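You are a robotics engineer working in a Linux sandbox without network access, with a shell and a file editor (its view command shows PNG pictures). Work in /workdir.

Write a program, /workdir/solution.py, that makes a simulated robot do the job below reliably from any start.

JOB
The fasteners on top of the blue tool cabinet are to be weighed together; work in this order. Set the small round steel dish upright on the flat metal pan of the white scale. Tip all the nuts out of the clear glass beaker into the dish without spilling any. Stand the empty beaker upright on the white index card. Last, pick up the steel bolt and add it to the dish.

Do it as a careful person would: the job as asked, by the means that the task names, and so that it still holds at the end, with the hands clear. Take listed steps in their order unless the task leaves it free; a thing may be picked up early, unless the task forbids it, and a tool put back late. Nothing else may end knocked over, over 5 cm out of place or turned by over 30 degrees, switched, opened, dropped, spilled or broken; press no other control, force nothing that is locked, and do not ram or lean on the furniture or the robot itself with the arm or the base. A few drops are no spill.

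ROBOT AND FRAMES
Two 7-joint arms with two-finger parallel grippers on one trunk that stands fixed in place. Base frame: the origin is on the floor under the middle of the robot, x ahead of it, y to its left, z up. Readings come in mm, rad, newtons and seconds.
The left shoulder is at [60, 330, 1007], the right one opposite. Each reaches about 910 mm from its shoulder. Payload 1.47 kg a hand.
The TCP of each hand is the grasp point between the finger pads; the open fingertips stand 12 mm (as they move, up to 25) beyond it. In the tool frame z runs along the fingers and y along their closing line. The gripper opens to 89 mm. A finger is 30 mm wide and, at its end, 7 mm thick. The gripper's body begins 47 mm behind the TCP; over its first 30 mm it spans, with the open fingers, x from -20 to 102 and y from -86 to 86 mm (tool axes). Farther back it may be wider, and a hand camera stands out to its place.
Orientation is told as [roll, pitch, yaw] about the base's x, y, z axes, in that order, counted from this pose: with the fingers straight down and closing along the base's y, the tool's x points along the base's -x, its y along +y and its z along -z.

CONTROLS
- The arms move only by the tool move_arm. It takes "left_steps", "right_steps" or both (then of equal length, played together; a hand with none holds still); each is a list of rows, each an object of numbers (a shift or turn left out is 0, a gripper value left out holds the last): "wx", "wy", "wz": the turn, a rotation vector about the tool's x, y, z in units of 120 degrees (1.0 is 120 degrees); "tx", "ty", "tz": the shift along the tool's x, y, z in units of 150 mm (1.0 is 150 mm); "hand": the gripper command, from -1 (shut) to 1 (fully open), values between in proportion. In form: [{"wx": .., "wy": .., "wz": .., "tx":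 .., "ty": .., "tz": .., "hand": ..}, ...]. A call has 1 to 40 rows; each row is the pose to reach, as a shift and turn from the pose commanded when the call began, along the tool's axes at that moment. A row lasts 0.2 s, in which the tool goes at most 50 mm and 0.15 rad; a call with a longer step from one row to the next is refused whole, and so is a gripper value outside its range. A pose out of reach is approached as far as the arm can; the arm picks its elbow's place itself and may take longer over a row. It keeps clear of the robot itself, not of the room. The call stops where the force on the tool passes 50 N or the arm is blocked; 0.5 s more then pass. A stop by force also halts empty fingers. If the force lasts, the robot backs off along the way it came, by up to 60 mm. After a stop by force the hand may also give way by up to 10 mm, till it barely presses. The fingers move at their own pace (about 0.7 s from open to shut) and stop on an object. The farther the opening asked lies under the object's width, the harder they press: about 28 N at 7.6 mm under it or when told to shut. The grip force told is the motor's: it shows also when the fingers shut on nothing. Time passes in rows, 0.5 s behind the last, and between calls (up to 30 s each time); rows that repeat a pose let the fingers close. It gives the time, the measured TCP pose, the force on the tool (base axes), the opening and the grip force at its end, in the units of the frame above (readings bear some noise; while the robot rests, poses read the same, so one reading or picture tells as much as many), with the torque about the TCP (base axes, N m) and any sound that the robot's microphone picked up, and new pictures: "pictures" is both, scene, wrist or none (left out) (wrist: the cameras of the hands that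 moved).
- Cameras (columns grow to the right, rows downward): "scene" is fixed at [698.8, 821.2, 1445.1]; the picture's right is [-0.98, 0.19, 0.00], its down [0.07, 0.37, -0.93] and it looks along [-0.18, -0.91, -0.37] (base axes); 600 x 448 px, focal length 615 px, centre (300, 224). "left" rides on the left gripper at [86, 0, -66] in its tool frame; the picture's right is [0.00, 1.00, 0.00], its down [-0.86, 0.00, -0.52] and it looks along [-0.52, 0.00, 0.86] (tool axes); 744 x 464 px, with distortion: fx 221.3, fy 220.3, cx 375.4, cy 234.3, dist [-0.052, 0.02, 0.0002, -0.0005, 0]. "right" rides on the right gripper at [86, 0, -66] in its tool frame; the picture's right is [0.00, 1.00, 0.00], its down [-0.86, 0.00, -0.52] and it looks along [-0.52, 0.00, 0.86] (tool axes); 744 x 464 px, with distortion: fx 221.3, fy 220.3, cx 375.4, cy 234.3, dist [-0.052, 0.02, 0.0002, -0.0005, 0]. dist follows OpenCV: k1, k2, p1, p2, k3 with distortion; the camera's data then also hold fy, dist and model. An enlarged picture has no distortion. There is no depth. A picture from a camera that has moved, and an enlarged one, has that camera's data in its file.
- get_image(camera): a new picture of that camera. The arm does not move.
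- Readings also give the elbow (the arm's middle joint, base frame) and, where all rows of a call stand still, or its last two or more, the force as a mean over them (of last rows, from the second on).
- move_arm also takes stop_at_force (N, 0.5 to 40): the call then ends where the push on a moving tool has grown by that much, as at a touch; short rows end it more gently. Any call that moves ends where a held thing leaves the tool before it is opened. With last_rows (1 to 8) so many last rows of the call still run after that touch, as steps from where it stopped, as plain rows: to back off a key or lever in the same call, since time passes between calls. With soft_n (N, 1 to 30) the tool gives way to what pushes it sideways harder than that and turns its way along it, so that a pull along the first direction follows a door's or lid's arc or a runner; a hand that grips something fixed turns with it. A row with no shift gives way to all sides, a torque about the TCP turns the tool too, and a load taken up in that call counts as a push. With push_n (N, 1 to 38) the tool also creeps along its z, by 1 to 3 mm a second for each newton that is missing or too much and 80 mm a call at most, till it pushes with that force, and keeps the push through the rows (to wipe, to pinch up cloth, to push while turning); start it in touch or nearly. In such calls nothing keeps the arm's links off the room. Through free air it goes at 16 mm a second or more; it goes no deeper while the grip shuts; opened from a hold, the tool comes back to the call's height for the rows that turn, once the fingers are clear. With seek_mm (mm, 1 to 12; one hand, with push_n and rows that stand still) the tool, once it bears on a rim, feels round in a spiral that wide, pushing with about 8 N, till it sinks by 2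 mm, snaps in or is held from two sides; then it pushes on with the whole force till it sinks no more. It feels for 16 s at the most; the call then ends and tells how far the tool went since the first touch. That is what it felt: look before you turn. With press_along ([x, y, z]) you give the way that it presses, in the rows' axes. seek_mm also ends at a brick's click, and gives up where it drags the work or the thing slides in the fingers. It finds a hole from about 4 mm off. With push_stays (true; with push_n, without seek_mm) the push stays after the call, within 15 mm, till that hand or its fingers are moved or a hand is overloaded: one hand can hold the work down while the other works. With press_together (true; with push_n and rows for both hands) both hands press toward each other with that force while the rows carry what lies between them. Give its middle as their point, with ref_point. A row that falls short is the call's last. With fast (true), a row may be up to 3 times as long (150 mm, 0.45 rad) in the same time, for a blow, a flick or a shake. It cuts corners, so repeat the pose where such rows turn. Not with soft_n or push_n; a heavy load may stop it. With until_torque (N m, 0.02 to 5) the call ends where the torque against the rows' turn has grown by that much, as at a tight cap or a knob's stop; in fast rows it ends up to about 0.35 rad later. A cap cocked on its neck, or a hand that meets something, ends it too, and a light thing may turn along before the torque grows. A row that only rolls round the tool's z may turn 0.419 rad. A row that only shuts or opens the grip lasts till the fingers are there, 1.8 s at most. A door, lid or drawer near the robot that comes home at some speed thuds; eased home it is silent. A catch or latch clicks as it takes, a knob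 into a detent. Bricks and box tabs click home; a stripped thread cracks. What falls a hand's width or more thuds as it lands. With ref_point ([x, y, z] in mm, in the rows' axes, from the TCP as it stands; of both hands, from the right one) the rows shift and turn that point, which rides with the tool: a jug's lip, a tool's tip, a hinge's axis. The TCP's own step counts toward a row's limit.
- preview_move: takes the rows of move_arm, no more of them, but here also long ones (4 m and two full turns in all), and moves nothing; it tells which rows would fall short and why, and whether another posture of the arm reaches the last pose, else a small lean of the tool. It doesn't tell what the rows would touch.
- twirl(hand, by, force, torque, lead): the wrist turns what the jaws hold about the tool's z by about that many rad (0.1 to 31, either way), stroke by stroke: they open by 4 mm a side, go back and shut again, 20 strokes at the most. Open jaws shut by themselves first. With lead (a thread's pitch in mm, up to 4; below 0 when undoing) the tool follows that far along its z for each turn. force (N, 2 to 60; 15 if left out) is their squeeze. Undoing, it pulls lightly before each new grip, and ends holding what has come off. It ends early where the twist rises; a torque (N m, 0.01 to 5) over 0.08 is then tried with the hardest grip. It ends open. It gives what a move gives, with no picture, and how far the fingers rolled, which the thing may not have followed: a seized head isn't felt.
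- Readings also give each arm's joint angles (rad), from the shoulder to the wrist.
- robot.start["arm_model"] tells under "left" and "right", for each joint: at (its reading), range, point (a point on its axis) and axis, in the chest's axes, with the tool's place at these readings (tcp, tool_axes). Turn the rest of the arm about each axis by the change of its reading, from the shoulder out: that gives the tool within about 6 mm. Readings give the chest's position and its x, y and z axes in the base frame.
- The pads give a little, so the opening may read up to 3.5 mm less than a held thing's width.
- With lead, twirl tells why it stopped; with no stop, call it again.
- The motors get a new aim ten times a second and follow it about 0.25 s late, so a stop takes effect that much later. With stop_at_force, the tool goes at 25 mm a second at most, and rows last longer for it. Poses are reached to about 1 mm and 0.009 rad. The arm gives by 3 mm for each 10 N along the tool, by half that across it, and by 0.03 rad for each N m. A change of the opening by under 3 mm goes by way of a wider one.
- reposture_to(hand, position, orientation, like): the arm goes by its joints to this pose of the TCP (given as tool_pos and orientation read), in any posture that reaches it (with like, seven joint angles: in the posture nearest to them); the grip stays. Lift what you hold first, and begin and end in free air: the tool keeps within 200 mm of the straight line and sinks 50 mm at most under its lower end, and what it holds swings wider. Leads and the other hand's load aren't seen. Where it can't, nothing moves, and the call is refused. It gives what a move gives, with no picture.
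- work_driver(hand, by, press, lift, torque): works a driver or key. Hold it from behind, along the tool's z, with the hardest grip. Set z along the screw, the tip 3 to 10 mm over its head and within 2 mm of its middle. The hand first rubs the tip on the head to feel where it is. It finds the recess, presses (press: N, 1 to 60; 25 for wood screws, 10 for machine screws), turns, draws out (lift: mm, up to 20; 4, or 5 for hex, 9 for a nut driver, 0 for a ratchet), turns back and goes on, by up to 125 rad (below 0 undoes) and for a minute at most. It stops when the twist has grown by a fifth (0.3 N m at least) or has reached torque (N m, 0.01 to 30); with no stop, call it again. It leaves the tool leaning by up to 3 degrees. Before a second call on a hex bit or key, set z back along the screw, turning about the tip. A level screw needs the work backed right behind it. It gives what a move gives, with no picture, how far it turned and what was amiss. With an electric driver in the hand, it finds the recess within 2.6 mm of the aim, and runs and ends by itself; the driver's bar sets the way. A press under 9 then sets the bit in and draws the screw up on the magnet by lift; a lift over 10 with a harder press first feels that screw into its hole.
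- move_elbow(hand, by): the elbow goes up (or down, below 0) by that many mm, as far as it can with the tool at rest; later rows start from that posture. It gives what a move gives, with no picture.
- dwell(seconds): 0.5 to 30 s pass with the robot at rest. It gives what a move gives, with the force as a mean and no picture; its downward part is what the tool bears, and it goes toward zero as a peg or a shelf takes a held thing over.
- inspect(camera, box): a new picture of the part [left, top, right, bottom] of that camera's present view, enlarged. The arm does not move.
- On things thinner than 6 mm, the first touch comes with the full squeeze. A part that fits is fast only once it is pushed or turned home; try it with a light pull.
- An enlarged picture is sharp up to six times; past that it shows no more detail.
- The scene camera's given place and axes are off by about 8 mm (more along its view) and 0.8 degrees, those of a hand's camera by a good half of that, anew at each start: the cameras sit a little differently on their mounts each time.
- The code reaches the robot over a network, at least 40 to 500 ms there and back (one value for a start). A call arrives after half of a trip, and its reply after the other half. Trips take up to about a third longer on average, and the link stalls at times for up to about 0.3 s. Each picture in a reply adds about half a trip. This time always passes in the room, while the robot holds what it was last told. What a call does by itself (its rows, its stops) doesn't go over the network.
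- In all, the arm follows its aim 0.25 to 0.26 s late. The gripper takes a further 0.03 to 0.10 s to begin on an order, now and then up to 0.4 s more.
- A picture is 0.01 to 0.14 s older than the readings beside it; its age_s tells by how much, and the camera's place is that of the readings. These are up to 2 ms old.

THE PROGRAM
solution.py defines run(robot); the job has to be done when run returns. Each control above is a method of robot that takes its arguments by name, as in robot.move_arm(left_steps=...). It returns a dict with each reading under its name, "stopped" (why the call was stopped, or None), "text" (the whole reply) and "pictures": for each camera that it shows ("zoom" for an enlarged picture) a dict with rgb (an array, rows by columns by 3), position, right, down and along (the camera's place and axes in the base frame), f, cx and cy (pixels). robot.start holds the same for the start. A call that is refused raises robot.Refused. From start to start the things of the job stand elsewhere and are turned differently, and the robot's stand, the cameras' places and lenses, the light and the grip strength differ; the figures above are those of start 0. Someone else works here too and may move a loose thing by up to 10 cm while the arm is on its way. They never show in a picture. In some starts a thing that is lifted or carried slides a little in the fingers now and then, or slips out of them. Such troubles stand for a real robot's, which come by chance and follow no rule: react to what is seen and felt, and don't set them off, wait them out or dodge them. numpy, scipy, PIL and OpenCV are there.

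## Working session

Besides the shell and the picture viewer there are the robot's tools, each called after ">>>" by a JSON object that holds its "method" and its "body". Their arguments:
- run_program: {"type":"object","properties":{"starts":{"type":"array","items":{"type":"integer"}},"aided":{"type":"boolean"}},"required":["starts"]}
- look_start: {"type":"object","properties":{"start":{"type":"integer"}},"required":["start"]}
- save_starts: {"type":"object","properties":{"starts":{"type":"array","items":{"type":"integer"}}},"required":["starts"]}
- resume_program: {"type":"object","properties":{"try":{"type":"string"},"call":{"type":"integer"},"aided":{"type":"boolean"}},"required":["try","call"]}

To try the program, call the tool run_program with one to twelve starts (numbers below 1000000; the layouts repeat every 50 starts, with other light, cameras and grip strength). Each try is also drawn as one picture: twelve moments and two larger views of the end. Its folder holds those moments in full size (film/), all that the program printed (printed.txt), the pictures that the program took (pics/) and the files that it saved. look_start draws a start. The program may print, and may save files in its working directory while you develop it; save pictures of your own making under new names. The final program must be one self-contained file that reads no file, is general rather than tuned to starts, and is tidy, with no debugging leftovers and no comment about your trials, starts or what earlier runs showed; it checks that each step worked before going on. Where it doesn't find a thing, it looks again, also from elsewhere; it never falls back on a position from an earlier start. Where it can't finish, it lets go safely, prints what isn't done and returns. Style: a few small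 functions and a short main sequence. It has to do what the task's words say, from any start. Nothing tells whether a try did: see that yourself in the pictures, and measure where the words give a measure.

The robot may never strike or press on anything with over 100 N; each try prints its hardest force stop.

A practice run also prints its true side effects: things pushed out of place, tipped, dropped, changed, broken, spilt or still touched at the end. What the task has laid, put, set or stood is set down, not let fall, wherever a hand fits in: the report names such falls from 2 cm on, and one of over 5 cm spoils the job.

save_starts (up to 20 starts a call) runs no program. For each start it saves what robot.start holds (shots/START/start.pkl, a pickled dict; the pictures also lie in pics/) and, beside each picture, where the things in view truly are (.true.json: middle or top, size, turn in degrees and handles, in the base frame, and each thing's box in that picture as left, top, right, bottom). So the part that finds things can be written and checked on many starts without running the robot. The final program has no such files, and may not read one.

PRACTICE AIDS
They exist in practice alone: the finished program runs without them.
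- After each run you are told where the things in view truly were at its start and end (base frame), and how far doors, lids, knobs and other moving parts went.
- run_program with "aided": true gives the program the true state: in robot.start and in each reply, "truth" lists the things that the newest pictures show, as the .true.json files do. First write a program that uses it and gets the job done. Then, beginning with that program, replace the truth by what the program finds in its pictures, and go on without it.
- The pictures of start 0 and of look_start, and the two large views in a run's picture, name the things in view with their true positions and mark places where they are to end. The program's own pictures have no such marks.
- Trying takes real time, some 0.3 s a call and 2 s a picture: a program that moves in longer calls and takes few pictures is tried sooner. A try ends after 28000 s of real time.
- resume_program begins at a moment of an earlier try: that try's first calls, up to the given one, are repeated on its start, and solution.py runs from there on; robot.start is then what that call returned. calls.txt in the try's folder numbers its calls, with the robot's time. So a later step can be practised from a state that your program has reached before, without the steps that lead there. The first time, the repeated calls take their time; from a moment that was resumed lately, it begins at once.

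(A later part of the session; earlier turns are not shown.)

```bash
cd /workdir && sed -n 1,420p solution.py
```

```text
"""Weigh the fasteners: dish onto the scale, nuts into the dish, beaker onto the card, bolt into the dish.

Lengths are in mm, angles in degrees (joints in rad), poses are 4x4 matrices in the base frame.
"""
from collections import namedtuple
from copy import copy
from functools import partial
from itertools import combinations

import cv2
import numpy as np
from scipy.optimize import least_squares
from scipy.spatial.transform import Rotation

HANDS = ("left", "right")
X, Y, Z = np.eye(3)
RANDOM = np.random.default_rng(0)

# Sizes of the things. MAT is the height of the cabinet's top; the other heights count from a thing's foot.
CABINET, CABINET_LIP, MAT = (458, 674), 12, 960
SCALE, PAN, PAN_HEIGHT, PAN_TO_SCALE = (295, 270), (229, 268), 70, 32
DISH_RADIUS, DISH_HEIGHT, DISH_FLOOR, DISH_FLARE = 73, 42, 14, 15
BEAKER_RADIUS, BEAKER_HEIGHT = 35.5, 95
CARD = (127, 76)
BOLT_LENGTH, BOLT_HEIGHT = 58, 17
OPEN = 89


# ---------------------------------------------------------------- geometry

def shift(x=0.0, y=0.0, z=0.0):
    """Translation; like turn, it takes arrays and then gives a stack of poses."""
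    offset = np.stack(np.broadcast_arrays(x, y, z), -1)
    pose = np.tile(np.eye(4), offset.shape[:-1] + (1, 1))
    pose[..., :3, 3] = offset
    return pose


def turn(axis, degrees):
    vector = np.radians(degrees)[..., None] * axis
    pose = np.tile(np.eye(4), vector.shape[:-1] + (1, 1))
    pose[..., :3, :3] = Rotation.from_rotvec(vector).as_matrix()
    return pose


def place_of(pose):
    return shift(*np.moveaxis(pose[..., :3, 3], -1, 0))


def carry(pose, points):
    return points @ np.swapaxes(pose[..., :3, :3], -1, -2) + pose[..., None, :3, 3]


def heading(vector):
    return np.degrees(np.arctan2(vector[..., 1], vector[..., 0]))


def gap(a, b):
    """Shift and rotation vector, in base axes, that lead from pose a to pose b."""
    spin = Rotation.from_matrix(b[..., :3, :3] @ np.swapaxes(a[..., :3, :3], -1, -2))
    return b[..., :3, 3] - a[..., :3, 3], spin.as_rotvec()


def between(a, b, count):
    """count evenly spaced poses after a, the last one being b."""
    move, spin = gap(a, b)
    poses = []
    for part in np.arange(1, count + 1) / count:
        pose = turn(spin, np.degrees(part)) @ a
        pose[..., :3, 3] = a[..., :3, 3] + part * move
        poses.append(pose)
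    return poses


def grid(xs, ys, zs):
    return np.stack(np.meshgrid(xs, ys, zs, indexing="ij"), -1).reshape(-1, 3).astype(float)


def box_distance(points, pose, size):
    """Signed distance to a box that stands on pose."""
    local = (points - pose[:3, 3]) @ pose[:3, :3] - Z * size[2] / 2
    outside = np.abs(local) - np.divide(size, 2)
    return np.linalg.norm(np.maximum(outside, 0), axis=-1) + np.minimum(outside.max(-1), 0)


def cylinder_distance(points, pose, radius, height):
    local = points - pose[:3, 3]
    side, top = np.hypot(local[..., 0], local[..., 1]) - radius, local[..., 2] - height
    return np.hypot(np.maximum(side, 0), np.maximum(top, 0)) + np.minimum(np.maximum(side, top), 0)


def hollow_depth(points, pose, radius, floor):
    """How far points lie within an upright vessel, from its wall and its floor."""
    local = points - pose[:3, 3]
    return np.minimum(radius - np.hypot(local[..., 0], local[..., 1]), local[..., 2] - floor)


def distance(a, b):
    return np.linalg.norm(gap(a, b)[0], axis=-1)


def raised(pose, height):
    """pose, moved straight up or down to that height."""
    return shift(z=height - pose[..., 2, 3]) @ pose


FINGERS_DOWN = turn(Y, 180)


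class Trouble(Exception):
    """A move or a look did not turn out as it should."""


class Refusal(Trouble):
    """The robot would not make a move."""


class Lost(Exception):
    """A thing is not to be seen from anywhere."""


# ---------------------------------------------------------------- planning

class Chain:
    """Kinematics of one arm, for many postures at once."""

    def __init__(self, start, hand):
        model = start["arm_model"][hand]
        self.zero, self.axes = np.array(model["at"]), np.array(model["axis"])
        self.low, self.high = np.array(model["range"]).T
        self.points = np.array(model["point"]) + start["chest position"]
        self.tool = shift(*np.add(model["tcp"], start["chest position"]))
        self.tool[:3, :3] = np.transpose(model["tool_axes"])
        self.shoulder = self.points[0]
        self.sense = np.sign(self.axes[0, 2])

    def forward(self, joints):
        pose, points, axes = np.tile(np.eye(4), (len(joints), 1, 1)), [], []
        for j in range(7):
            points.append(carry(pose, self.points[j:j + 1])[:, 0])
            axes.append(pose[:, :3, :3] @ self.axes[j])
            swing = turn(self.axes[j], np.degrees(joints[:, j] - self.zero[j]))
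            swing[:, :3, 3] = self.points[j] - swing[:, :3, :3] @ self.points[j]
            pose = pose @ swing
        return pose @ self.tool, np.stack(points, 1), np.stack(axes, 1)

    def follow(self, joints, goal, rounds=2):
        """The smallest joint motion towards goal; also the miss in mm and the joints' places."""
        for remaining in range(rounds, -1, -1):
            tool, points, axes = self.forward(joints)
            move, spin = gap(tool, goal)
            miss = np.hstack([move, 200 * spin])
            if not remaining:
                return joints, np.linalg.norm(miss, axis=1), points
            slope = np.concatenate([np.cross(axes, tool[:, None, :3, 3] - points), 200 * axes], 2)
            step = (slope @ np.linalg.solve(slope.swapaxes(1, 2) @ slope + 60 * np.eye(6), miss[..., None]))[..., 0]
            joints = joints + step / np.maximum(1, np.abs(step).max(1, keepdims=True) / 0.5)

    def balls(self, tool, points):
        """Centres of balls that fill the arm from the elbow to the flange; the forearm bows out beside the wrist."""
        elbow, wrist = points[:, 3], points[:, 5]
        flange, knee = ((tool @ shift(z=-behind))[:, :3, 3] for behind in (175, WRIST_BEHIND))
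        aside = self.sense * np.cross(tool[:, :3, 2], knee - wrist)
        bows = ((0, 0), (0.25, 0), (0.5, 0), (0.75, 0.65), (1, 0.8), (1, -0.25))
        forearm = [elbow + part * (wrist - elbow) + bow * aside for part, bow in bows]
        return np.stack(forearm + [(wrist + knee) / 2, knee, flange], 1)

    def bearing(self, pose):
        return heading(pose[..., :3, 3] - self.shoulder)

    def posture(self, goal, swivel):
        """An elbow-up posture for goal, with the elbow swung aside by about swivel."""
        wrist = (goal @ shift(z=-WRIST_BEHIND))[:, :3, 3]
        joints = np.tile([0, -0.2, 0, 1.2, 0, 1.0, 0], (len(goal), 1))
        joints[:, 0] = self.sense * np.radians(heading(wrist - self.shoulder)) + np.radians(swivel)
        joints[:, 2] = -np.radians(swivel)
        tool = self.forward(joints)[0]
        joints[:, 6] = self.sense * (gap(tool, goal)[1] * tool[:, :3, 2]).sum(1)
        joints = self.follow(joints, goal, 9)[0]
        joints[:, ::2] = (joints[:, ::2] + np.pi) % (2 * np.pi) - np.pi
        return joints


WRIST_BEHIND, LINK_RADIUS, ARM_LENGTH = 247, 48, 649


def fingertip(width):
    """How far the fingertips stand beyond the TCP; the fingers swing on links 57 mm long."""
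    return np.sqrt(57 ** 2 - ((width - 17) / 2) ** 2) - 31.7


def finger_points(width):
    sides = np.array([-1, 1])
    return grid((-15, 0, 15), sides * (width / 2 + 8), fingertip(width) - np.array([0, 14, 28]))


def hand_points(width):
    """Points on the outline of the knuckles, the gripper's body and what is mounted on it."""
    sides = np.array([-1, 1])
    return np.vstack([
        grid((-14, 14), sides * (width / 2 + 24), [fingertip(width) - 42]),
        grid((-8, 8), sides * (51 + 0.39 * width), np.array([-30, -42]) - width / 3),
        grid((-24, 24), (-48, -16, 16, 48), [-47]),
        grid((-36, 0, 36), (-57, 0, 57), (-85, -120, -150)),
        grid([-58], (-22, 22), (-78, -118)),
        grid((75, 104), (-14, 14), (-62, -95))])


def room_distance(points, world):
    """Distance to the mat, the wall behind, the box on that wall and what stands beside the cabinet."""
    x, y, z = np.moveaxis((points - world["cabinet"][:3, 3]) @ world["cabinet"][:3, :3], -1, 0)
    depth, width = np.divide(CABINET, 2)
    return np.minimum.reduce([
        z, depth + 10 - x,
        np.maximum.reduce([80 - x, 380 - z, np.abs(y) - 190]),
        np.maximum.reduce([width + 70 - np.abs(y), z - 130, -120 - x])])


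def things_distance(points, world, ignore):
    local = (points - world["cabinet"][:3, 3]) @ world["cabinet"][:3, :3]
    to_lip = np.min(np.divide(CABINET, 2) - 9 - np.abs(local[..., :2]), -1)
    distances = [np.maximum(to_lip, local[..., 2] - CABINET_LIP)]
    shapes = {
        "pan": lambda pose: box_distance(points, pose @ shift(PAN_TO_SCALE, 0, -PAN_HEIGHT), (*SCALE, PAN_HEIGHT)),
        "dish": lambda pose: np.maximum(cylinder_distance(points, pose, DISH_RADIUS + 2, DISH_HEIGHT),
                                        hollow_depth(points, pose, DISH_RADIUS - 8, DISH_FLOOR + 10)),
        "beaker": lambda pose: cylinder_distance(points, pose, BEAKER_RADIUS + 3, BEAKER_HEIGHT),
        "bolt": lambda pose: box_distance(points, pose, (BOLT_LENGTH, 20, BOLT_HEIGHT))}
    distances += [shape(world[name]) for name, shape in shapes.items() if name in world and name not in ignore]
    return np.minimum.reduce(distances)


def clearance(tool, links, world, width, ignore):
    """The least distance of fingers, hand and arm from all but the ignored things."""
    hand = carry(tool, hand_points(width))
    return np.minimum.reduce([
        things_distance(carry(tool, finger_points(width)), world, ignore).min(1) + 5,
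        np.minimum(room_distance(hand, world), things_distance(hand, world, ignore)).min(1),
        np.minimum(room_distance(links, world), things_distance(links, world, ignore)).min(1) - LINK_RADIUS - 5])


Leg = namedtuple("Leg", "goals width ignore cost", defaults=((), 0))


def judge(chain, joints, legs, world, came_from=None):
    """Cost and least margin of each candidate path; came_from is a posture that is left by the joints."""
    tool, margins, cost = chain.forward(joints)[0], [], sum(leg.cost for leg in legs)
    for part in np.linspace(0.15, 0.85, 5) if came_from is not None else ():
        passing, points, _ = chain.forward(came_from + part * (joints - came_from))
        room = clearance(passing, chain.balls(passing, points), world, OPEN, ())
        margins.append([room - 25] + [np.full(len(joints), 99)] * 3)
    for goals, width, ignore, _ in legs:
        for goal in goals:
            goal = np.broadcast_to(goal, tool.shape)
            move, spin = gap(tool, goal)
            steps = np.median(np.maximum(np.linalg.norm(move, axis=1) / 60, np.linalg.norm(spin, axis=1) / 0.2))
            for tool in between(tool, goal, int(steps) + 1):
                before = joints
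                joints, miss, points = chain.follow(joints, tool)
                cost = cost + np.abs(joints - before).sum(1)
                stretch = np.linalg.norm(points[:, 5] - chain.shoulder, axis=1)
                margins.append([
                    clearance(tool, chain.balls(tool, points), world, width, ignore),
                    np.minimum(joints - chain.low, chain.high - joints).min(1) * 60,
                    np.minimum(ARM_LENGTH - stretch, stretch - 210) / 2,
                    10 - miss])
    shortfall = np.maximum(np.array([[25], [25], [20], [9]]) - margins, 0) ** 2
    return cost + (shortfall.max(0) / 15 + shortfall.sum(0) / 60).sum(0), np.min(margins, (0, 1))


def search(price, bounds, seeds=(), count=480):
    """Evolve the parameters within bounds that price likes best: (cost, parameters), or None if none is safe."""
    low, high = np.array(bounds, float).T
    params = np.vstack([RANDOM.uniform(low, high, (count, len(low))), *seeds])
    for spread in (0.1, 0.06, 0.03, None):
        cost, margin = price(*params.T)
        safe = margin > 4
        order = np.argsort(cost + 1000 * ~safe)
        if spread is None:
            return (cost[order[0]], params[order[0]]) if safe[order[0]] else None
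        best = params[order[:12]]
        noise = RANDOM.normal(0, spread, (count // 24, *best.shape)) * (high - low)
        params = np.vstack([best, *np.clip(best + noise, low, high)])


# ---------------------------------------------------------------- grasps and routes
# A grasp gives the tool's pose in the thing's own frame (the "hold"). A route gives the legs
# along which a held thing goes on. The last arguments of both are left to the search.

# The hand comes down at the shift aside from the hold, and edges in up to the shift onward if there is room.
Grasp = namedtuple("Grasp", "hold cost aside onward", defaults=(0, shift([0]), shift([0])))

BACK_OFF = shift(z=-90)
CARRY_HEIGHT, FREE_HEIGHT = MAT + 130, MAT + 220
WIDE_PINCH = BOLT_LENGTH + 20
# The beaker's tilt at each stage of the pour, and how far its lip is beyond the dish's middle and over its rim.
# The nuts leave from below the rim, so that they cannot jump or roll over it.
POUR_STAGES = {0: (-25, 150), 25: (-25, 108), 45: (-25, 82), 75: (-25, 40), 90: (10, 14), 103: (10, -5), 118: (5, -5)}


def dish_grasp(facing, around, slant, side):
    """Pinch the flared wall, one finger inside and just over the floor."""
    wall = turn(Z, facing + 180 + around) @ shift(DISH_RADIUS - 1, 0, DISH_HEIGHT) @ turn(Y, DISH_FLARE)
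    lean = turn(Z, np.copysign(90, side)) @ turn(Y, slant) @ FINGERS_DOWN
    depth = -carry(lean, finger_points(0))[..., 2].min(-1)
    return Grasp(wall @ shift(z=depth - (DISH_HEIGHT - DISH_FLOOR - 3)) @ lean, np.maximum(slant - 20, 0) * 0.3)


def beaker_grasp(facing, around, slope):
    """Clasp the upper half from the side, the hand sloping down with its camera on top."""
    return Grasp(turn(Z, facing + around) @ shift(-5, 0, BEAKER_HEIGHT - 33) @ turn(Y, 90 + slope) @ turn(Z, 180))


def low_pinch(yaw, lean, slant, offset, width):
    """The fingers, open to width, have their tips just over the ground; offset counts along their end."""
    hold = turn(Z, yaw) @ turn(X, lean) @ turn(Y, slant) @ FINGERS_DOWN @ shift(offset, 0, -fingertip(width))
    lowest = carry(hold, finger_points(width))[..., 2].min(-1)
    return Grasp(shift(z=1 - lowest) @ hold, (slant / 10) ** 2 + (offset / 4) ** 2 + (lowest / 2.5) ** 4)


def shank_grasp(_, side, slant, lean, offset):
    return low_pinch(180.0 * (side > 0), lean, slant, offset, 20)


def ends_grasp(_, side, slant, skew, short):
    """Pinch the bolt by its ends, for where it lies along a wall and no finger fits in between.

    Both ends should be well on the pads, whether the wall stops the hand short of its aim or not.
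    Where the thin end is missed all the same, the fingers close on the head.
    """
    yaw = np.copysign(90, side) + skew
    aim = low_pinch(yaw, 0, slant, slant / 3, WIDE_PINCH).hold
    aside, ends = place_of(turn(Z, yaw) @ shift(short)), grid(np.multiply((-0.5, 0.5), BOLT_LENGTH), [0], [5])
    across, _, along = np.hstack([carry(np.linalg.inv(hold), ends) for hold in (aim, aside @ aim)]).T
    beyond = np.maximum(along.max(0) + 3 - fingertip(WIDE_PINCH), 0)
    return Grasp(aside @ aim, 40 + (np.abs(across).max(0) / 3) ** 2 + 2 * beyond ** 2, aside, np.linalg.inv(aside))


def carried(tool, hold):
    """The tool's pose straight above, with the held thing at the height at which it is carried."""
    return raised(tool @ np.linalg.inv(hold), CARRY_HEIGHT) @ hold


def upright(spot, hold, aim):
    """The tool's pose with the held thing upright on spot and the closing line across the heading aim."""
    return place_of(spot) @ turn(Z, aim + 90 - heading(hold[..., :3, 1])) @ hold


def route_to_pan(chain, world, hold, opening, aim, short):
    spot = place_of(world["pan"]) @ turn(Z, chain.bearing(world["pan"])) @ shift(-short)
    final = upright(spot, hold, chain.bearing(spot) + aim)
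    return [Leg([carried(final, hold), final, final @ BACK_OFF], opening, ["dish"], short * 0.3)]


def pour_pose(dish, hold, tilt, aim, twist):
    """The tool's pose with the beaker's lip low over the dish.

    aim is the heading of the fingers; twist is the angle between them and the way the beaker tips.
    """
    beyond, over = POUR_STAGES[tilt]
    beaker = shift(beyond, 0, DISH_HEIGHT + over) @ turn(Y, tilt) @ shift(-BEAKER_RADIUS, 0, -BEAKER_HEIGHT)
    tool = beaker @ turn(Z, twist - heading(hold[..., :3, 2])) @ hold
    return dish @ turn(Z, aim - heading(tool[..., :3, 2])) @ tool


def route_to_pour(chain, world, hold, _, side, first_twist, last_twist, aim):
    parts = np.interp(list(POUR_STAGES), (90, max(POUR_STAGES)), (0, 1))
    twists = [np.copysign(first_twist + part * (last_twist - first_twist), side) for part in parts]
    poses = [pour_pose(world["dish"], hold, tilt, chain.bearing(world["dish"]) + aim, twist)
             for tilt, twist in zip(POUR_STAGES, twists)]
    return [Leg(poses + poses[-2::-1], 2 * BEAKER_RADIUS + 4, ["beaker"])]


def route_to_card(chain, world, hold, opening, aim):
    """By way of a place short of the card, from where the camera sees all of it."""
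    aim = aim + chain.bearing(world["card"])
    final = upright(world["card"], hold, aim + 180)
    short = upright(place_of(world["card"]) @ turn(Z, aim) @ shift(-120), hold, aim + 180)
    return [Leg([carried(short, hold), carried(final, hold), final, final @ BACK_OFF], opening, ["beaker"])]


def route_into_dish(chain, world, hold, opening, aim, tip):
    floor = world["dish"] @ shift(z=DISH_FLOOR + 25 * np.sin(np.radians(tip)))
    final = floor @ turn(Z, chain.bearing(floor)) @ turn(Y, -tip) @ upright(np.eye(4), hold, aim)
    over = shift(z=65) @ final
    return [Leg([over], opening, ["bolt"], (tip / 7) ** 2), Leg([final, over], opening, ["bolt", "dish", "pan"])]


def staging(chain, hover):
    """A pose in free air, between the shoulder and hover, where the arm can change its posture."""
    out = (hover[..., :3, 3] - chain.shoulder)[..., :2]
    pull = out * np.minimum(520 / np.linalg.norm(out, axis=-1, keepdims=True) - 1, 0)
    return shift(*np.moveaxis(pull, -1, 0)) @ raised(hover, FREE_HEIGHT)


def view_pose(target, aim, slope, roll, away):
    """The fingers point at target, so that the hand's camera sees it just beyond them."""
    return place_of(target) @ turn(Z, aim) @ turn(Y, 90 + slope) @ turn(Z, 180 + roll) @ shift(z=-away)


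Choice = namedtuple("Choice", "make bounds")
TO_PAN = Choice(route_to_pan, ((-180, 180), (0, 25)))
TO_POUR = Choice(route_to_pour, ((-1, 1), (25, 80), (25, 80), (-70, 70)))
TO_CARD = Choice(route_to_card, ((-110, 110),))
INTO_DISH = Choice(route_into_dish, ((-180, 180), (0, 35)))

# The ways to take the things: how far the fingers open for it, and between which widths they close on it.
Handling = namedtuple("Handling", "name opening held grasp")
HANDLINGS = [
    Handling("dish", 34, (1.5, 14), Choice(dish_grasp, ((-120, 120), (0, 50), (-1, 1)))),
    Handling("beaker", OPEN, (62, 80), Choice(beaker_grasp, ((-110, 110), (20, 30)))),
    Handling("bolt", 28, (6, 22), Choice(shank_grasp, ((-1, 1), (-35, 45), (-12, 12), (-9, 9)))),
    Handling("bolt", WIDE_PINCH, (4, 66), Choice(ends_grasp, ((-1, 1), (-35, 45), (-30, 30), (-20, 24))))]

Plan = namedtuple("Plan", "cost handling posture hold entry aim variants")


def repetition(grasps, tried):
    """A cost for being like the tried grasps, so that one that has failed is not made over and over."""
    gaps = [gap(grasps, earlier) for earlier in tried]
```

```bash
cd /workdir && sed -n 421,830p solution.py
```

```text
    return sum(20 * np.exp(-(np.hstack([move / 30, spin / 0.4]) ** 2).sum(1)) for move, spin in gaps)


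def plan_pick(chain, joints, world, handling, routes, tried):
    """The best way to take a thing such that the routes can follow, or None."""
    name, opening, thing = handling.name, handling.opening, world[handling.name]
    choices, facing = [handling.grasp, *routes], chain.bearing(thing) - heading(thing[:3, 0])

    def path(swivel, *params):
        variants = dict(zip(choices, np.split(params, np.cumsum([len(choice.bounds) for choice in choices]))))
        hold, cost, aside, onward = handling.grasp.make(facing, *variants[handling.grasp])
        entry = thing @ aside @ hold
        stage = staging(chain, entry @ BACK_OFF)
        legs = [Leg([stage, entry @ BACK_OFF], opening, (), cost + repetition(thing @ hold, tried)),
                Leg([entry, thing @ hold, carried(thing @ hold, hold)], opening, [name])]
        for route in routes:
            legs += route.make(chain, world, hold, opening, *variants[route])
        return chain.posture(stage, swivel), legs, np.vstack([hold, aside @ hold, onward @ hold]), variants

    bounds = [(-50, 50)] + [bound for choice in choices for bound in choice.bounds]
    found = search(lambda *params: judge(chain, *path(*params)[:2], world, joints), bounds)
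    if found:
        posture, _, poses, variants = path(*found[1][:, None])
        return Plan(found[0], handling, posture, *poses, {route: variants[route][:, 0] for route in routes})


def plan_view(chain, joints, world, target, wish):
    """A reachable posture for a look at target, as near as may be to the wished (aim, slope, roll, away)."""
    def path(swivel, aim, slope, roll, away):
        pose = view_pose(target, chain.bearing(target) + aim, slope, roll, away)
        off = np.array([aim, 2 * slope, roll, away / 3]).T - np.multiply(wish, (1, 2, 1, 1 / 3))
        return chain.posture(pose, swivel), [Leg([pose], OPEN, (), (off ** 2).sum(1) / 20 + np.abs(swivel) / 10)]

    bounds = [(-40, 40), (-70, 70), (30, 85), (-90, 90), (200, 450)]
    found = search(lambda *params: judge(chain, *path(*params), world, joints), bounds, [(0, *wish)], 120)
    return path(*found[1][:, None])[0] if found else None


# ---------------------------------------------------------------- pictures

CAMERA_SPREAD, FAINT_EDGE = (3, 3, 5, 0.4, 0.4, 0.4), 0.012


def sample(image, pixels):
    """The image's values at pixels; zero outside it."""
    flat = np.nan_to_num(pixels, nan=-9).astype(np.float32).reshape(-1, pixels.shape[-2], 2)
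    return cv2.remap(image, flat, None, cv2.INTER_LINEAR).reshape(pixels.shape[:-1] + image.shape[2:])


def blur(image, sigma):
    return cv2.GaussianBlur(image, (0, 0), sigma)


def nudge(values):
    """The pose of a shift and a rotation vector in degrees."""
    return shift(*np.moveaxis(values[..., :3], -1, 0)) @ turn(values[..., 3:], 1.0)


def gripper_hulls(width):
    """Convex pieces, in tool axes, of what a hand's camera sees of its own gripper."""
    tip, hulls = fingertip(width), [grid((-24, 32), (-52, 52), (-47, -60))]
    for side in (-1, 1):
        hulls.append(grid((-16, 16), side * (width / 2 + np.array([0, 9])), (tip - 2, tip - 42)))
        hulls.append(np.vstack([grid((-17, 17), side * (width / 2 + np.array([0, 25])), (tip - 37, tip - 56)),
                                grid((-17, 17), side * np.array([15, 60]), [-72])]))
    return hulls


class Picture:
    """An undistorted picture from a hand's camera, whose told pose is off by the hand's correction.

    free marks what is not hidden; edges holds the doubled direction of the edges, whatever their contrast.
    """

    def __init__(self, data, correction, hidden):
        self.rgb, self.focal, self.centre = data["rgb"], data["f"], np.array([data["cx"], data["cy"]])
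        axes = Rotation.from_matrix(np.transpose([data["right"], data["down"], data["along"]]))
        self.told, self.correction = shift(*data["position"]) @ turn(axes.as_rotvec(True), 1.0), correction
        self.free = np.ones(self.rgb.shape[:2], np.float32)
        self.free = self.without(hidden)
        gray = blur(self.rgb.mean(2, dtype=np.float32), 0.7) + 15
        dx, dy = (cv2.Sobel(gray, -1, *order, scale=1 / 8) for order in ((1, 0), (0, 1)))
        energy = blur(dx * dx + dy * dy, 1)
        energy += 2 * np.median(energy) + (FAINT_EDGE * blur(gray, 3)) ** 2
        self.edges = blur(np.dstack([dx * dx - dy * dy, 2 * dx * dy]), 1) / energy[..., None]

    @property
    def pose(self):
        return self.told @ self.correction

    def project(self, points):
        local = carry(np.linalg.inv(self.pose), points)
        return self.centre + self.focal * local[..., :2] / np.where(local[..., 2:] > 5, local[..., 2:], np.nan)

    def without(self, hulls):
        """The free part of the picture, less the silhouettes of the convex hulls."""
        free = self.free.copy()
        for pixels in map(self.project, hulls):
            pixels = np.clip(pixels[np.isfinite(pixels[:, 0])], -9999, 9999).astype(np.int32)
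            if len(pixels):
                cv2.fillConvexPoly(free, cv2.convexHull(pixels), 0)
                cv2.polylines(free, [cv2.convexHull(pixels)], True, 0, 5)
        return free


def matched_rays(pictures):
    """For each two pictures, the rays to the features that both show."""
    sift, features = cv2.SIFT_create(1500, contrastThreshold=0.01, enable_precise_upscale=True), []
    for picture in pictures:
        spots, looks = sift.detectAndCompute(picture.rgb, np.uint8(picture.free))
        if len(spots) > 10:
            rays = (np.array([spot.pt for spot in spots]) - picture.centre) / picture.focal
            features.append((picture, np.c_[rays, np.ones(len(rays))], np.sqrt(looks / looks.sum(1, keepdims=True))))
    for (a, rays_a, looks_a), (b, rays_b, looks_b) in combinations(features, 2):
        sure = [best for best, second in cv2.BFMatcher().knnMatch(looks_a, looks_b, 2)
                if best.distance < 0.75 * second.distance]
        if sure and distance(a.told, b.told) > 40:
            yield a, b, rays_a[[match.queryIdx for match in sure]], rays_b[[match.trainIdx for match in sure]]


def ray_misses(a, b, rays_a, rays_b):
    """By how many pixels the matched rays of two pictures miss each other."""
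    relative = np.linalg.inv(a.pose) @ b.pose
    essential = np.cross(relative[:3, 3], relative[:3, :3].T).T
    lines_a, lines_b = rays_b @ essential.T, rays_a @ essential
    slopes = np.hstack([lines_a[:, :2] / a.focal, lines_b[:, :2] / b.focal])
    return (rays_a * lines_a).sum(1) / np.linalg.norm(slopes, axis=1)


def calibrate(pictures, corrections):
    """Set the cameras' corrections such that the rays to matched features meet."""
    def misses(values, pairs):
        for correction, change in zip(corrections, nudge(values.reshape(-1, 6) * CAMERA_SPREAD)):
            correction[:] = change
        return np.concatenate([0.3 * values] + [ray_misses(*pair) for pair in pairs])

    matches, values = list(matched_rays(pictures)), np.zeros(6 * len(corrections))
    for limit in (12, 2, 1):
        near = [np.abs(ray_misses(*pair)) < limit for pair in matches]
        pairs = [(a, b, rays_a[keep], rays_b[keep]) for (a, b, rays_a, rays_b), keep in zip(matches, near)]
        values = least_squares(misses, values, args=(pairs,), loss="soft_l1", f_scale=0.3).x
        misses(values, [])


# ---------------------------------------------------------------- outlines
# An outline is a pair of point sets: points on a thing's edges, and the same a little farther along them.

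def ring(radius, height, count):
    angles = np.arange(count) * 360 / count
    return np.stack([turn(Z, angles + ahead)[:, :3, 0] * radius + Z * height for ahead in (0, 1)])


def line(start, end, count):
    parts = np.linspace(0.08, 0.92, count)[:, None]
    return np.stack([start + (parts + ahead) * np.subtract(end, start) for ahead in (0, 0.005)])


def rectangle(middle, size, count):
    corners = np.array([(-1, -1, 0), (1, -1, 0), (1, 1, 0), (-1, 1, 0)]) * (*size, 0) / 2 + middle
    return np.hstack([line(corners[k - 1], corners[k], count) for k in range(4)])


OUTLINES = {
    "cabinet": np.hstack([rectangle((0, 0, 10), CABINET, 25), rectangle((0, 0, 12), np.subtract(CABINET, 18), 25)]),
    "pan": np.hstack([rectangle((0, 0, -2), PAN, 12), rectangle((150, -40, -15), (31, 110), 3),
                      line((177, -129, -17), (177, 129, -17), 12)]),
    "dish": np.hstack([ring(74.7, 41.5, 56), ring(63.5, 12, 28)]),
    "beaker": np.hstack([ring(34.4, 94, 48), ring(33.1, -1, 24)]),
    "card": rectangle((0, 0, 2), CARD, 12),
    "bolt": np.hstack([line((-24, side, 9), (24, side, 9), 10) for side in (-5, 5)]),
    "nut": np.hstack([ring(4.5, 11, 14), ring(9.3, 11, 14)])}


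def agreement(pictures, outline, poses, slack=0.3):
    """For each pose, how well the outline lies on the pictures' edges, give or take slack pixels; 1 at best."""
    total = seen = 0
    for picture in pictures:
        pixels, ahead = (picture.project(carry(poses, points)) for points in outline)
        x, y = np.moveaxis(np.nan_to_num(ahead - pixels, nan=1), -1, 0)
        edges, free = sample(blur(picture.edges, slack), pixels), sample(picture.free, pixels)
        across = (edges[..., 0] * (y * y - x * x) - edges[..., 1] * 2 * x * y) / (x * x + y * y + 1e-9)
        total, seen = total + (free * across).mean(-1), seen + free.mean(-1)
    return total / np.maximum(seen, 0.6 * len(pictures) ** 0.7)


def settle(pictures, outline, pose, spread, count=200):
    """The score and pose of the outline's best fit near pose; spread tells how far it may be shifted and turned."""
    values = RANDOM.normal(size=(5 * count, 6))
    for slack in (3, 2, 1.5, 1, 1, 1):
        scores = agreement(pictures, outline, pose @ nudge(values * spread), slack) - 0.002 * (values ** 2).sum(1)
        best = values[np.argsort(-scores)[:count // 10]]
        values = RANDOM.multivariate_normal(best.mean(0), 1.5 * np.cov(best.T), count)
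    pose = pose @ nudge(best.mean(0) * spread)
    return agreement(pictures, outline, pose[None])[0], pose


# ---------------------------------------------------------------- patches
# A patch is a rectangle that stands out from its border in a view from straight above.

def inside(points, pose, size):
    return (np.abs((points - pose[:3, 3]) @ pose[:3, :2]) < np.divide(size, 2)).all(-1)


def lattice(centre, reach, step):
    """A square of level points round the place of centre."""
    steps = np.arange(-(reach // step), reach // step + 1) * step
    return grid(steps, steps, [0]).reshape(len(steps), -1, 3) + centre[:3, 3]


def top_view(pictures, points, patch, hulls, wanted, known):
    """The pictures' joint verdict, from -1 to 1, on whether each wanted point belongs to the patch.

    Hidden points of the known place count neither way, lest a half hidden patch seem to have moved.
    """
    total = seen = np.zeros(points.shape[:2], np.float32)
    for picture in pictures:
        pixels = picture.project(points)
        free = (sample(picture.without(hulls), pixels) > 0.99) & wanted
        if free.any():
            light = np.log(sample(picture.rgb, pixels) + np.float32(15))
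            total, seen = total + free * np.clip(patch.verdict(light, free), -1, 1), seen + free
    unseen = patch.unseen * (known is None or ~inside(points, known, patch.size))
    return np.where(seen > 0, total / np.maximum(seen, 1), np.float32(unseen))


def mat_not_rim(light, free):
    colour = light[..., 2] - light[..., 0]
    blue = np.clip((colour - np.median(colour[free]) - 0.1) / 0.2, 0, 1)
    dark = np.clip((np.percentile(light[free], 70) - 0.6 - light.mean(-1)) / 0.3, 0, 1)
    return (1 - blue) * dark - blue


def lighter_than_mat(by):
    """Goes by the red channel, in which the cabinet's blue rim is as dark as the mat."""
    return lambda light, free: (light[..., 0] - np.percentile(light[..., 0][free], 20) - by) / 0.2


def rougher_than_pan(light, free):
    gray, weight = light.mean(-1), np.float32(free)
    smooth = blur(gray * weight, 2) / (blur(weight, 2) + 1e-6)
    return blur(np.abs(gray - smooth) * weight, 1) / 0.05 - 1


Patch = namedtuple("Patch", "size border height step verdict unseen")
PATCHES = {
    "cabinet": Patch(np.subtract(CABINET, 20), 10, CABINET_LIP, 6, mat_not_rim, 0),
    "pan": Patch((290, 262), 20, 50, 5, lighter_than_mat(0.5), 0),
    "card": Patch(CARD, 8, 2, 3, lighter_than_mat(0.8), 0),
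    "bolt": Patch((BOLT_LENGTH, 11), 7, 12, 2, lighter_than_mat(0.45), -0.6),
    "bolt on pan": Patch((60, 18), 7, 9, 2, rougher_than_pan, -0.6)}


def best_patch(field, points, patch, yaws):
    """The score and pose of the rectangle that best holds the field's high values, with low ones along its border."""
    step = points[1, 0, 0] - points[0, 0, 0]
    local, best = lattice(np.eye(4), np.hypot(*patch.size) / 2 + 1.5 * patch.border, step), (-1, None)
    for yaw in yaws:
        beyond = (np.abs(local @ turn(Z, yaw)[:3, :2]) - np.divide(patch.size, 2)).max(-1)
        core, wide = (np.clip(0.5 - (beyond - margin) / step, 0, 1) for margin in (0, patch.border))
        kernel = (core / core.sum() - (wide - core) / (wide - core).sum()) / 2
        scores = cv2.filter2D(field, -1, kernel, borderType=cv2.BORDER_CONSTANT)
        peak = np.unravel_index(scores.argmax(), scores.shape)
        if scores[peak] > best[0]:
            best = scores[peak], shift(*points[peak]) @ turn(Z, yaw)
    return best


def find_patch(patch, pictures, near, reach, hulls=(), ground=None, known=None):
    """The score and pose of the patch on the level of near, within the rectangle ground; coarsely, then finely."""
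    radius = np.hypot(*patch.size) / 2 + patch.border
    yaw_step, pose = np.degrees(2 * patch.step / radius), near @ shift(z=patch.height)
    for step, yaws in ((patch.step, np.arange(-90, 90, yaw_step)), (patch.step / 2, np.linspace(-1, 1, 9) * yaw_step)):
        points = lattice(pose, reach + radius, step)
        wanted = ground is None or inside(points, *ground)
        field = top_view(pictures, points, patch, hulls, wanted, known)
        score, pose = best_patch(field, points, patch, heading(pose[:3, 0]) + yaws)
        reach = 10 * patch.step
    return score, pose @ shift(z=-patch.height)


# ---------------------------------------------------------------- finding the things

def slab(size, heights):
    return grid(*np.outer(size, np.linspace(-0.5, 0.5, 12)), heights)


# Points whose convex hull holds the thing; enough of them that some may lie behind a camera.
# The scale's body is narrower than its pan and stands on feet.
HULLS = {"dish": np.vstack([ring(DISH_RADIUS + 4, height, 16)[0] for height in (0, DISH_HEIGHT)]),
         "beaker": np.vstack([ring(BEAKER_RADIUS + 3, height, 16)[0] for height in (0, BEAKER_HEIGHT)]),
         "card": slab(np.add(CARD, 6), (0, 2)),
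         "pan": np.vstack([slab(np.add(SCALE, 6), (0, -20)), slab(np.add(SCALE, -12), [-61])]) + X * PAN_TO_SCALE}


def hulls_of(world, *names):
    return [carry(world[name], HULLS[name]) for name in names if name in world]


def mat_of(world):
    return world["cabinet"], np.subtract(CABINET, 22)


def first(pair):
    return pair[0]


def sweep(pictures, outline, poses, slack):
    """The score and the one of many poses at which the outline fits best."""
    scores = np.concatenate([agreement(pictures, outline, part, slack) for part in np.array_split(poses, 4)])
    return scores.max(), poses[scores.argmax()]


def disc(radius, step, yaws=(0,)):
    """Level poses that fill a circle, each with all the yaws."""
    spots = lattice(np.eye(4), radius, step).reshape(-1, 3)
    return (shift(*spots[np.linalg.norm(spots, axis=1) <= radius].T)[:, None] @ turn(Z, yaws)).reshape(-1, 4, 4)


def footholds(world, near, reach, step):
    """Upright poses round near, on the mat or on the pan."""
    spots = lattice(raised(near, MAT), reach, step).reshape(-1, 3)
    spots = spots[inside(spots, world["cabinet"], np.subtract(CABINET, 60))]
    spots[inside(spots, world["pan"], PAN), 2] += PAN_HEIGHT
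    return shift(*spots.T)


def seek_cabinet(pictures, world, near, reach):
    score, pose = find_patch(PATCHES["cabinet"], pictures, near, reach)
    pose = pose @ turn(Z, 180.0 * (pose[:2, 0] @ pose[:2, 3] < 0))
    return score, settle(pictures, OUTLINES["cabinet"], pose, (4, 4, 0, 0, 0, 0.5))[1]


def seek_pan(pictures, world, near, reach):
    """The scale is nearly square, so the pan may lie towards any of its sides."""
    body = find_patch(PATCHES["pan"], pictures, raised(near, MAT), reach, (), mat_of(world))[1]
    yaws = np.add.outer((0, 90, 180, 270), np.arange(-12, 13, 3)).ravel()
    poses = body @ disc(60, 6, yaws) @ shift(-PAN_TO_SCALE, 0, PAN_HEIGHT)
    pose = sweep(pictures, OUTLINES["pan"][:, ::2], poses, 3)[1]
    return settle(pictures, OUTLINES["pan"], pose, (4, 4, 0, 0, 0, 1.5), 100)


def seek_round(name, pictures, world, near, reach):
    pose = sweep(pictures, OUTLINES[name][:, ::2], footholds(world, near, reach, 2 + reach / 130), 1.5)[1]
    return settle(pictures, OUTLINES[name], pose, (2, 2, 0, 0, 0, 0), 100)


def seek_card(pictures, world, near, reach):
    patch = find_patch(PATCHES["card"], pictures, near, reach, hulls_of(world, "pan", "dish"), mat_of(world))[1]
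    poses = [patch, world["card"]] if "card" in world else [patch]
    return max((settle(pictures, OUTLINES["card"], pose, (2, 2, 0, 0, 0, 1.5), 100) for pose in poses), key=first)


def seek_bolt(pictures, world, near, reach):
    """On the mat, or on the pan if it has fallen there; against the steel it scores lower."""
    hulls, pan = hulls_of(world, "dish", "beaker"), (world["pan"], np.subtract(PAN, 16))
    score, pose = find_patch(PATCHES["bolt on pan"], pictures, raised(near, MAT + PAN_HEIGHT), reach, hulls, pan)
    hulls += hulls_of(world, "pan", "card")
    on_mat = find_patch(PATCHES["bolt"], pictures, raised(near, MAT), reach, hulls, mat_of(world), world.get("bolt"))
    return max(on_mat, (1.6 * score, pose), key=first)


# For each thing the way to seek it, and the least score that counts as a find.
SEEKERS = {"cabinet": (seek_cabinet, 0.3), "pan": (seek_pan, 0.72), "dish": (partial(seek_round, "dish"), 0.5),
           "beaker": (partial(seek_round, "beaker"), 0.36), "card": (seek_card, 0.55), "bolt": (seek_bolt, 0.4)}


def find(name, pictures, world, near, reach):
    """Seek the thing within reach of near and enter its pose in world; tells whether it was found.

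    Less proof is asked of a thing that is just where it was expected, since the fingers may hide much of it.
    """
    seek, least = SEEKERS[name]
    score, pose = seek(pictures, world, near, reach)
    found = score > least * (0.75 if distance(pose, near) < 6 else 1)
    if found:
        world[name] = pose
    return found


def see_hold(picture, name, tool, hold):
    """The hold in which the picture shows the thing, which may have sagged between the pads; None if it shows none."""
    spread = {"dish": (5, 3, 5, 3, 7, 3), "beaker": (5, 1, 5, 1, 7, 1)}[name]
    outline, down = carry(np.linalg.inv(hold), OUTLINES[name]), tool[:3, 1] * tool[2, 1] - Z
    fits = [settle([picture], outline, shift(*sag * down) @ tool, spread, 400) for sag in range(0, 50, 12)]
    score, seeming = max(fits, key=first)
    return hold @ np.linalg.inv(seeming) @ tool if score > 0.55 else None


def shows_nut(picture, beaker):
    """Whether a nut lies on the bottom of the beaker."""
    return sweep([picture], OUTLINES["nut"], beaker @ disc(26, 1), 0.5)[0] > 0.56


def shows_stray_nut(pictures, world):
    """Whether a nut lies beside the dish, on the pan or on the mat."""
    views = [copy(picture) for picture in pictures]
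    for view in views:
        view.free = view.without(hulls_of(world, "dish", "beaker", "card"))
    return sweep(views, OUTLINES["nut"], footholds(world, world["dish"], 260, 2), 0.5)[0] > 0.5


def shows_bolt(pictures, dish):
    """Whether the bolt lies in the dish, level or with one end on a nut."""
    poses = disc(39, 1.5, np.arange(0, 180, 6))
    fits = np.linalg.norm(carry(poses, np.outer((-24, 24), X)), axis=-1).max(1) < 54
    level = dish @ shift(z=DISH_FLOOR + 2) @ poses[fits]
    return any(sweep(pictures, OUTLINES["bolt"], level @ turn(Y, tilt), 1)[0] > 0.65 for tilt in (0, -17, 17))


# ---------------------------------------------------------------- the arms
```

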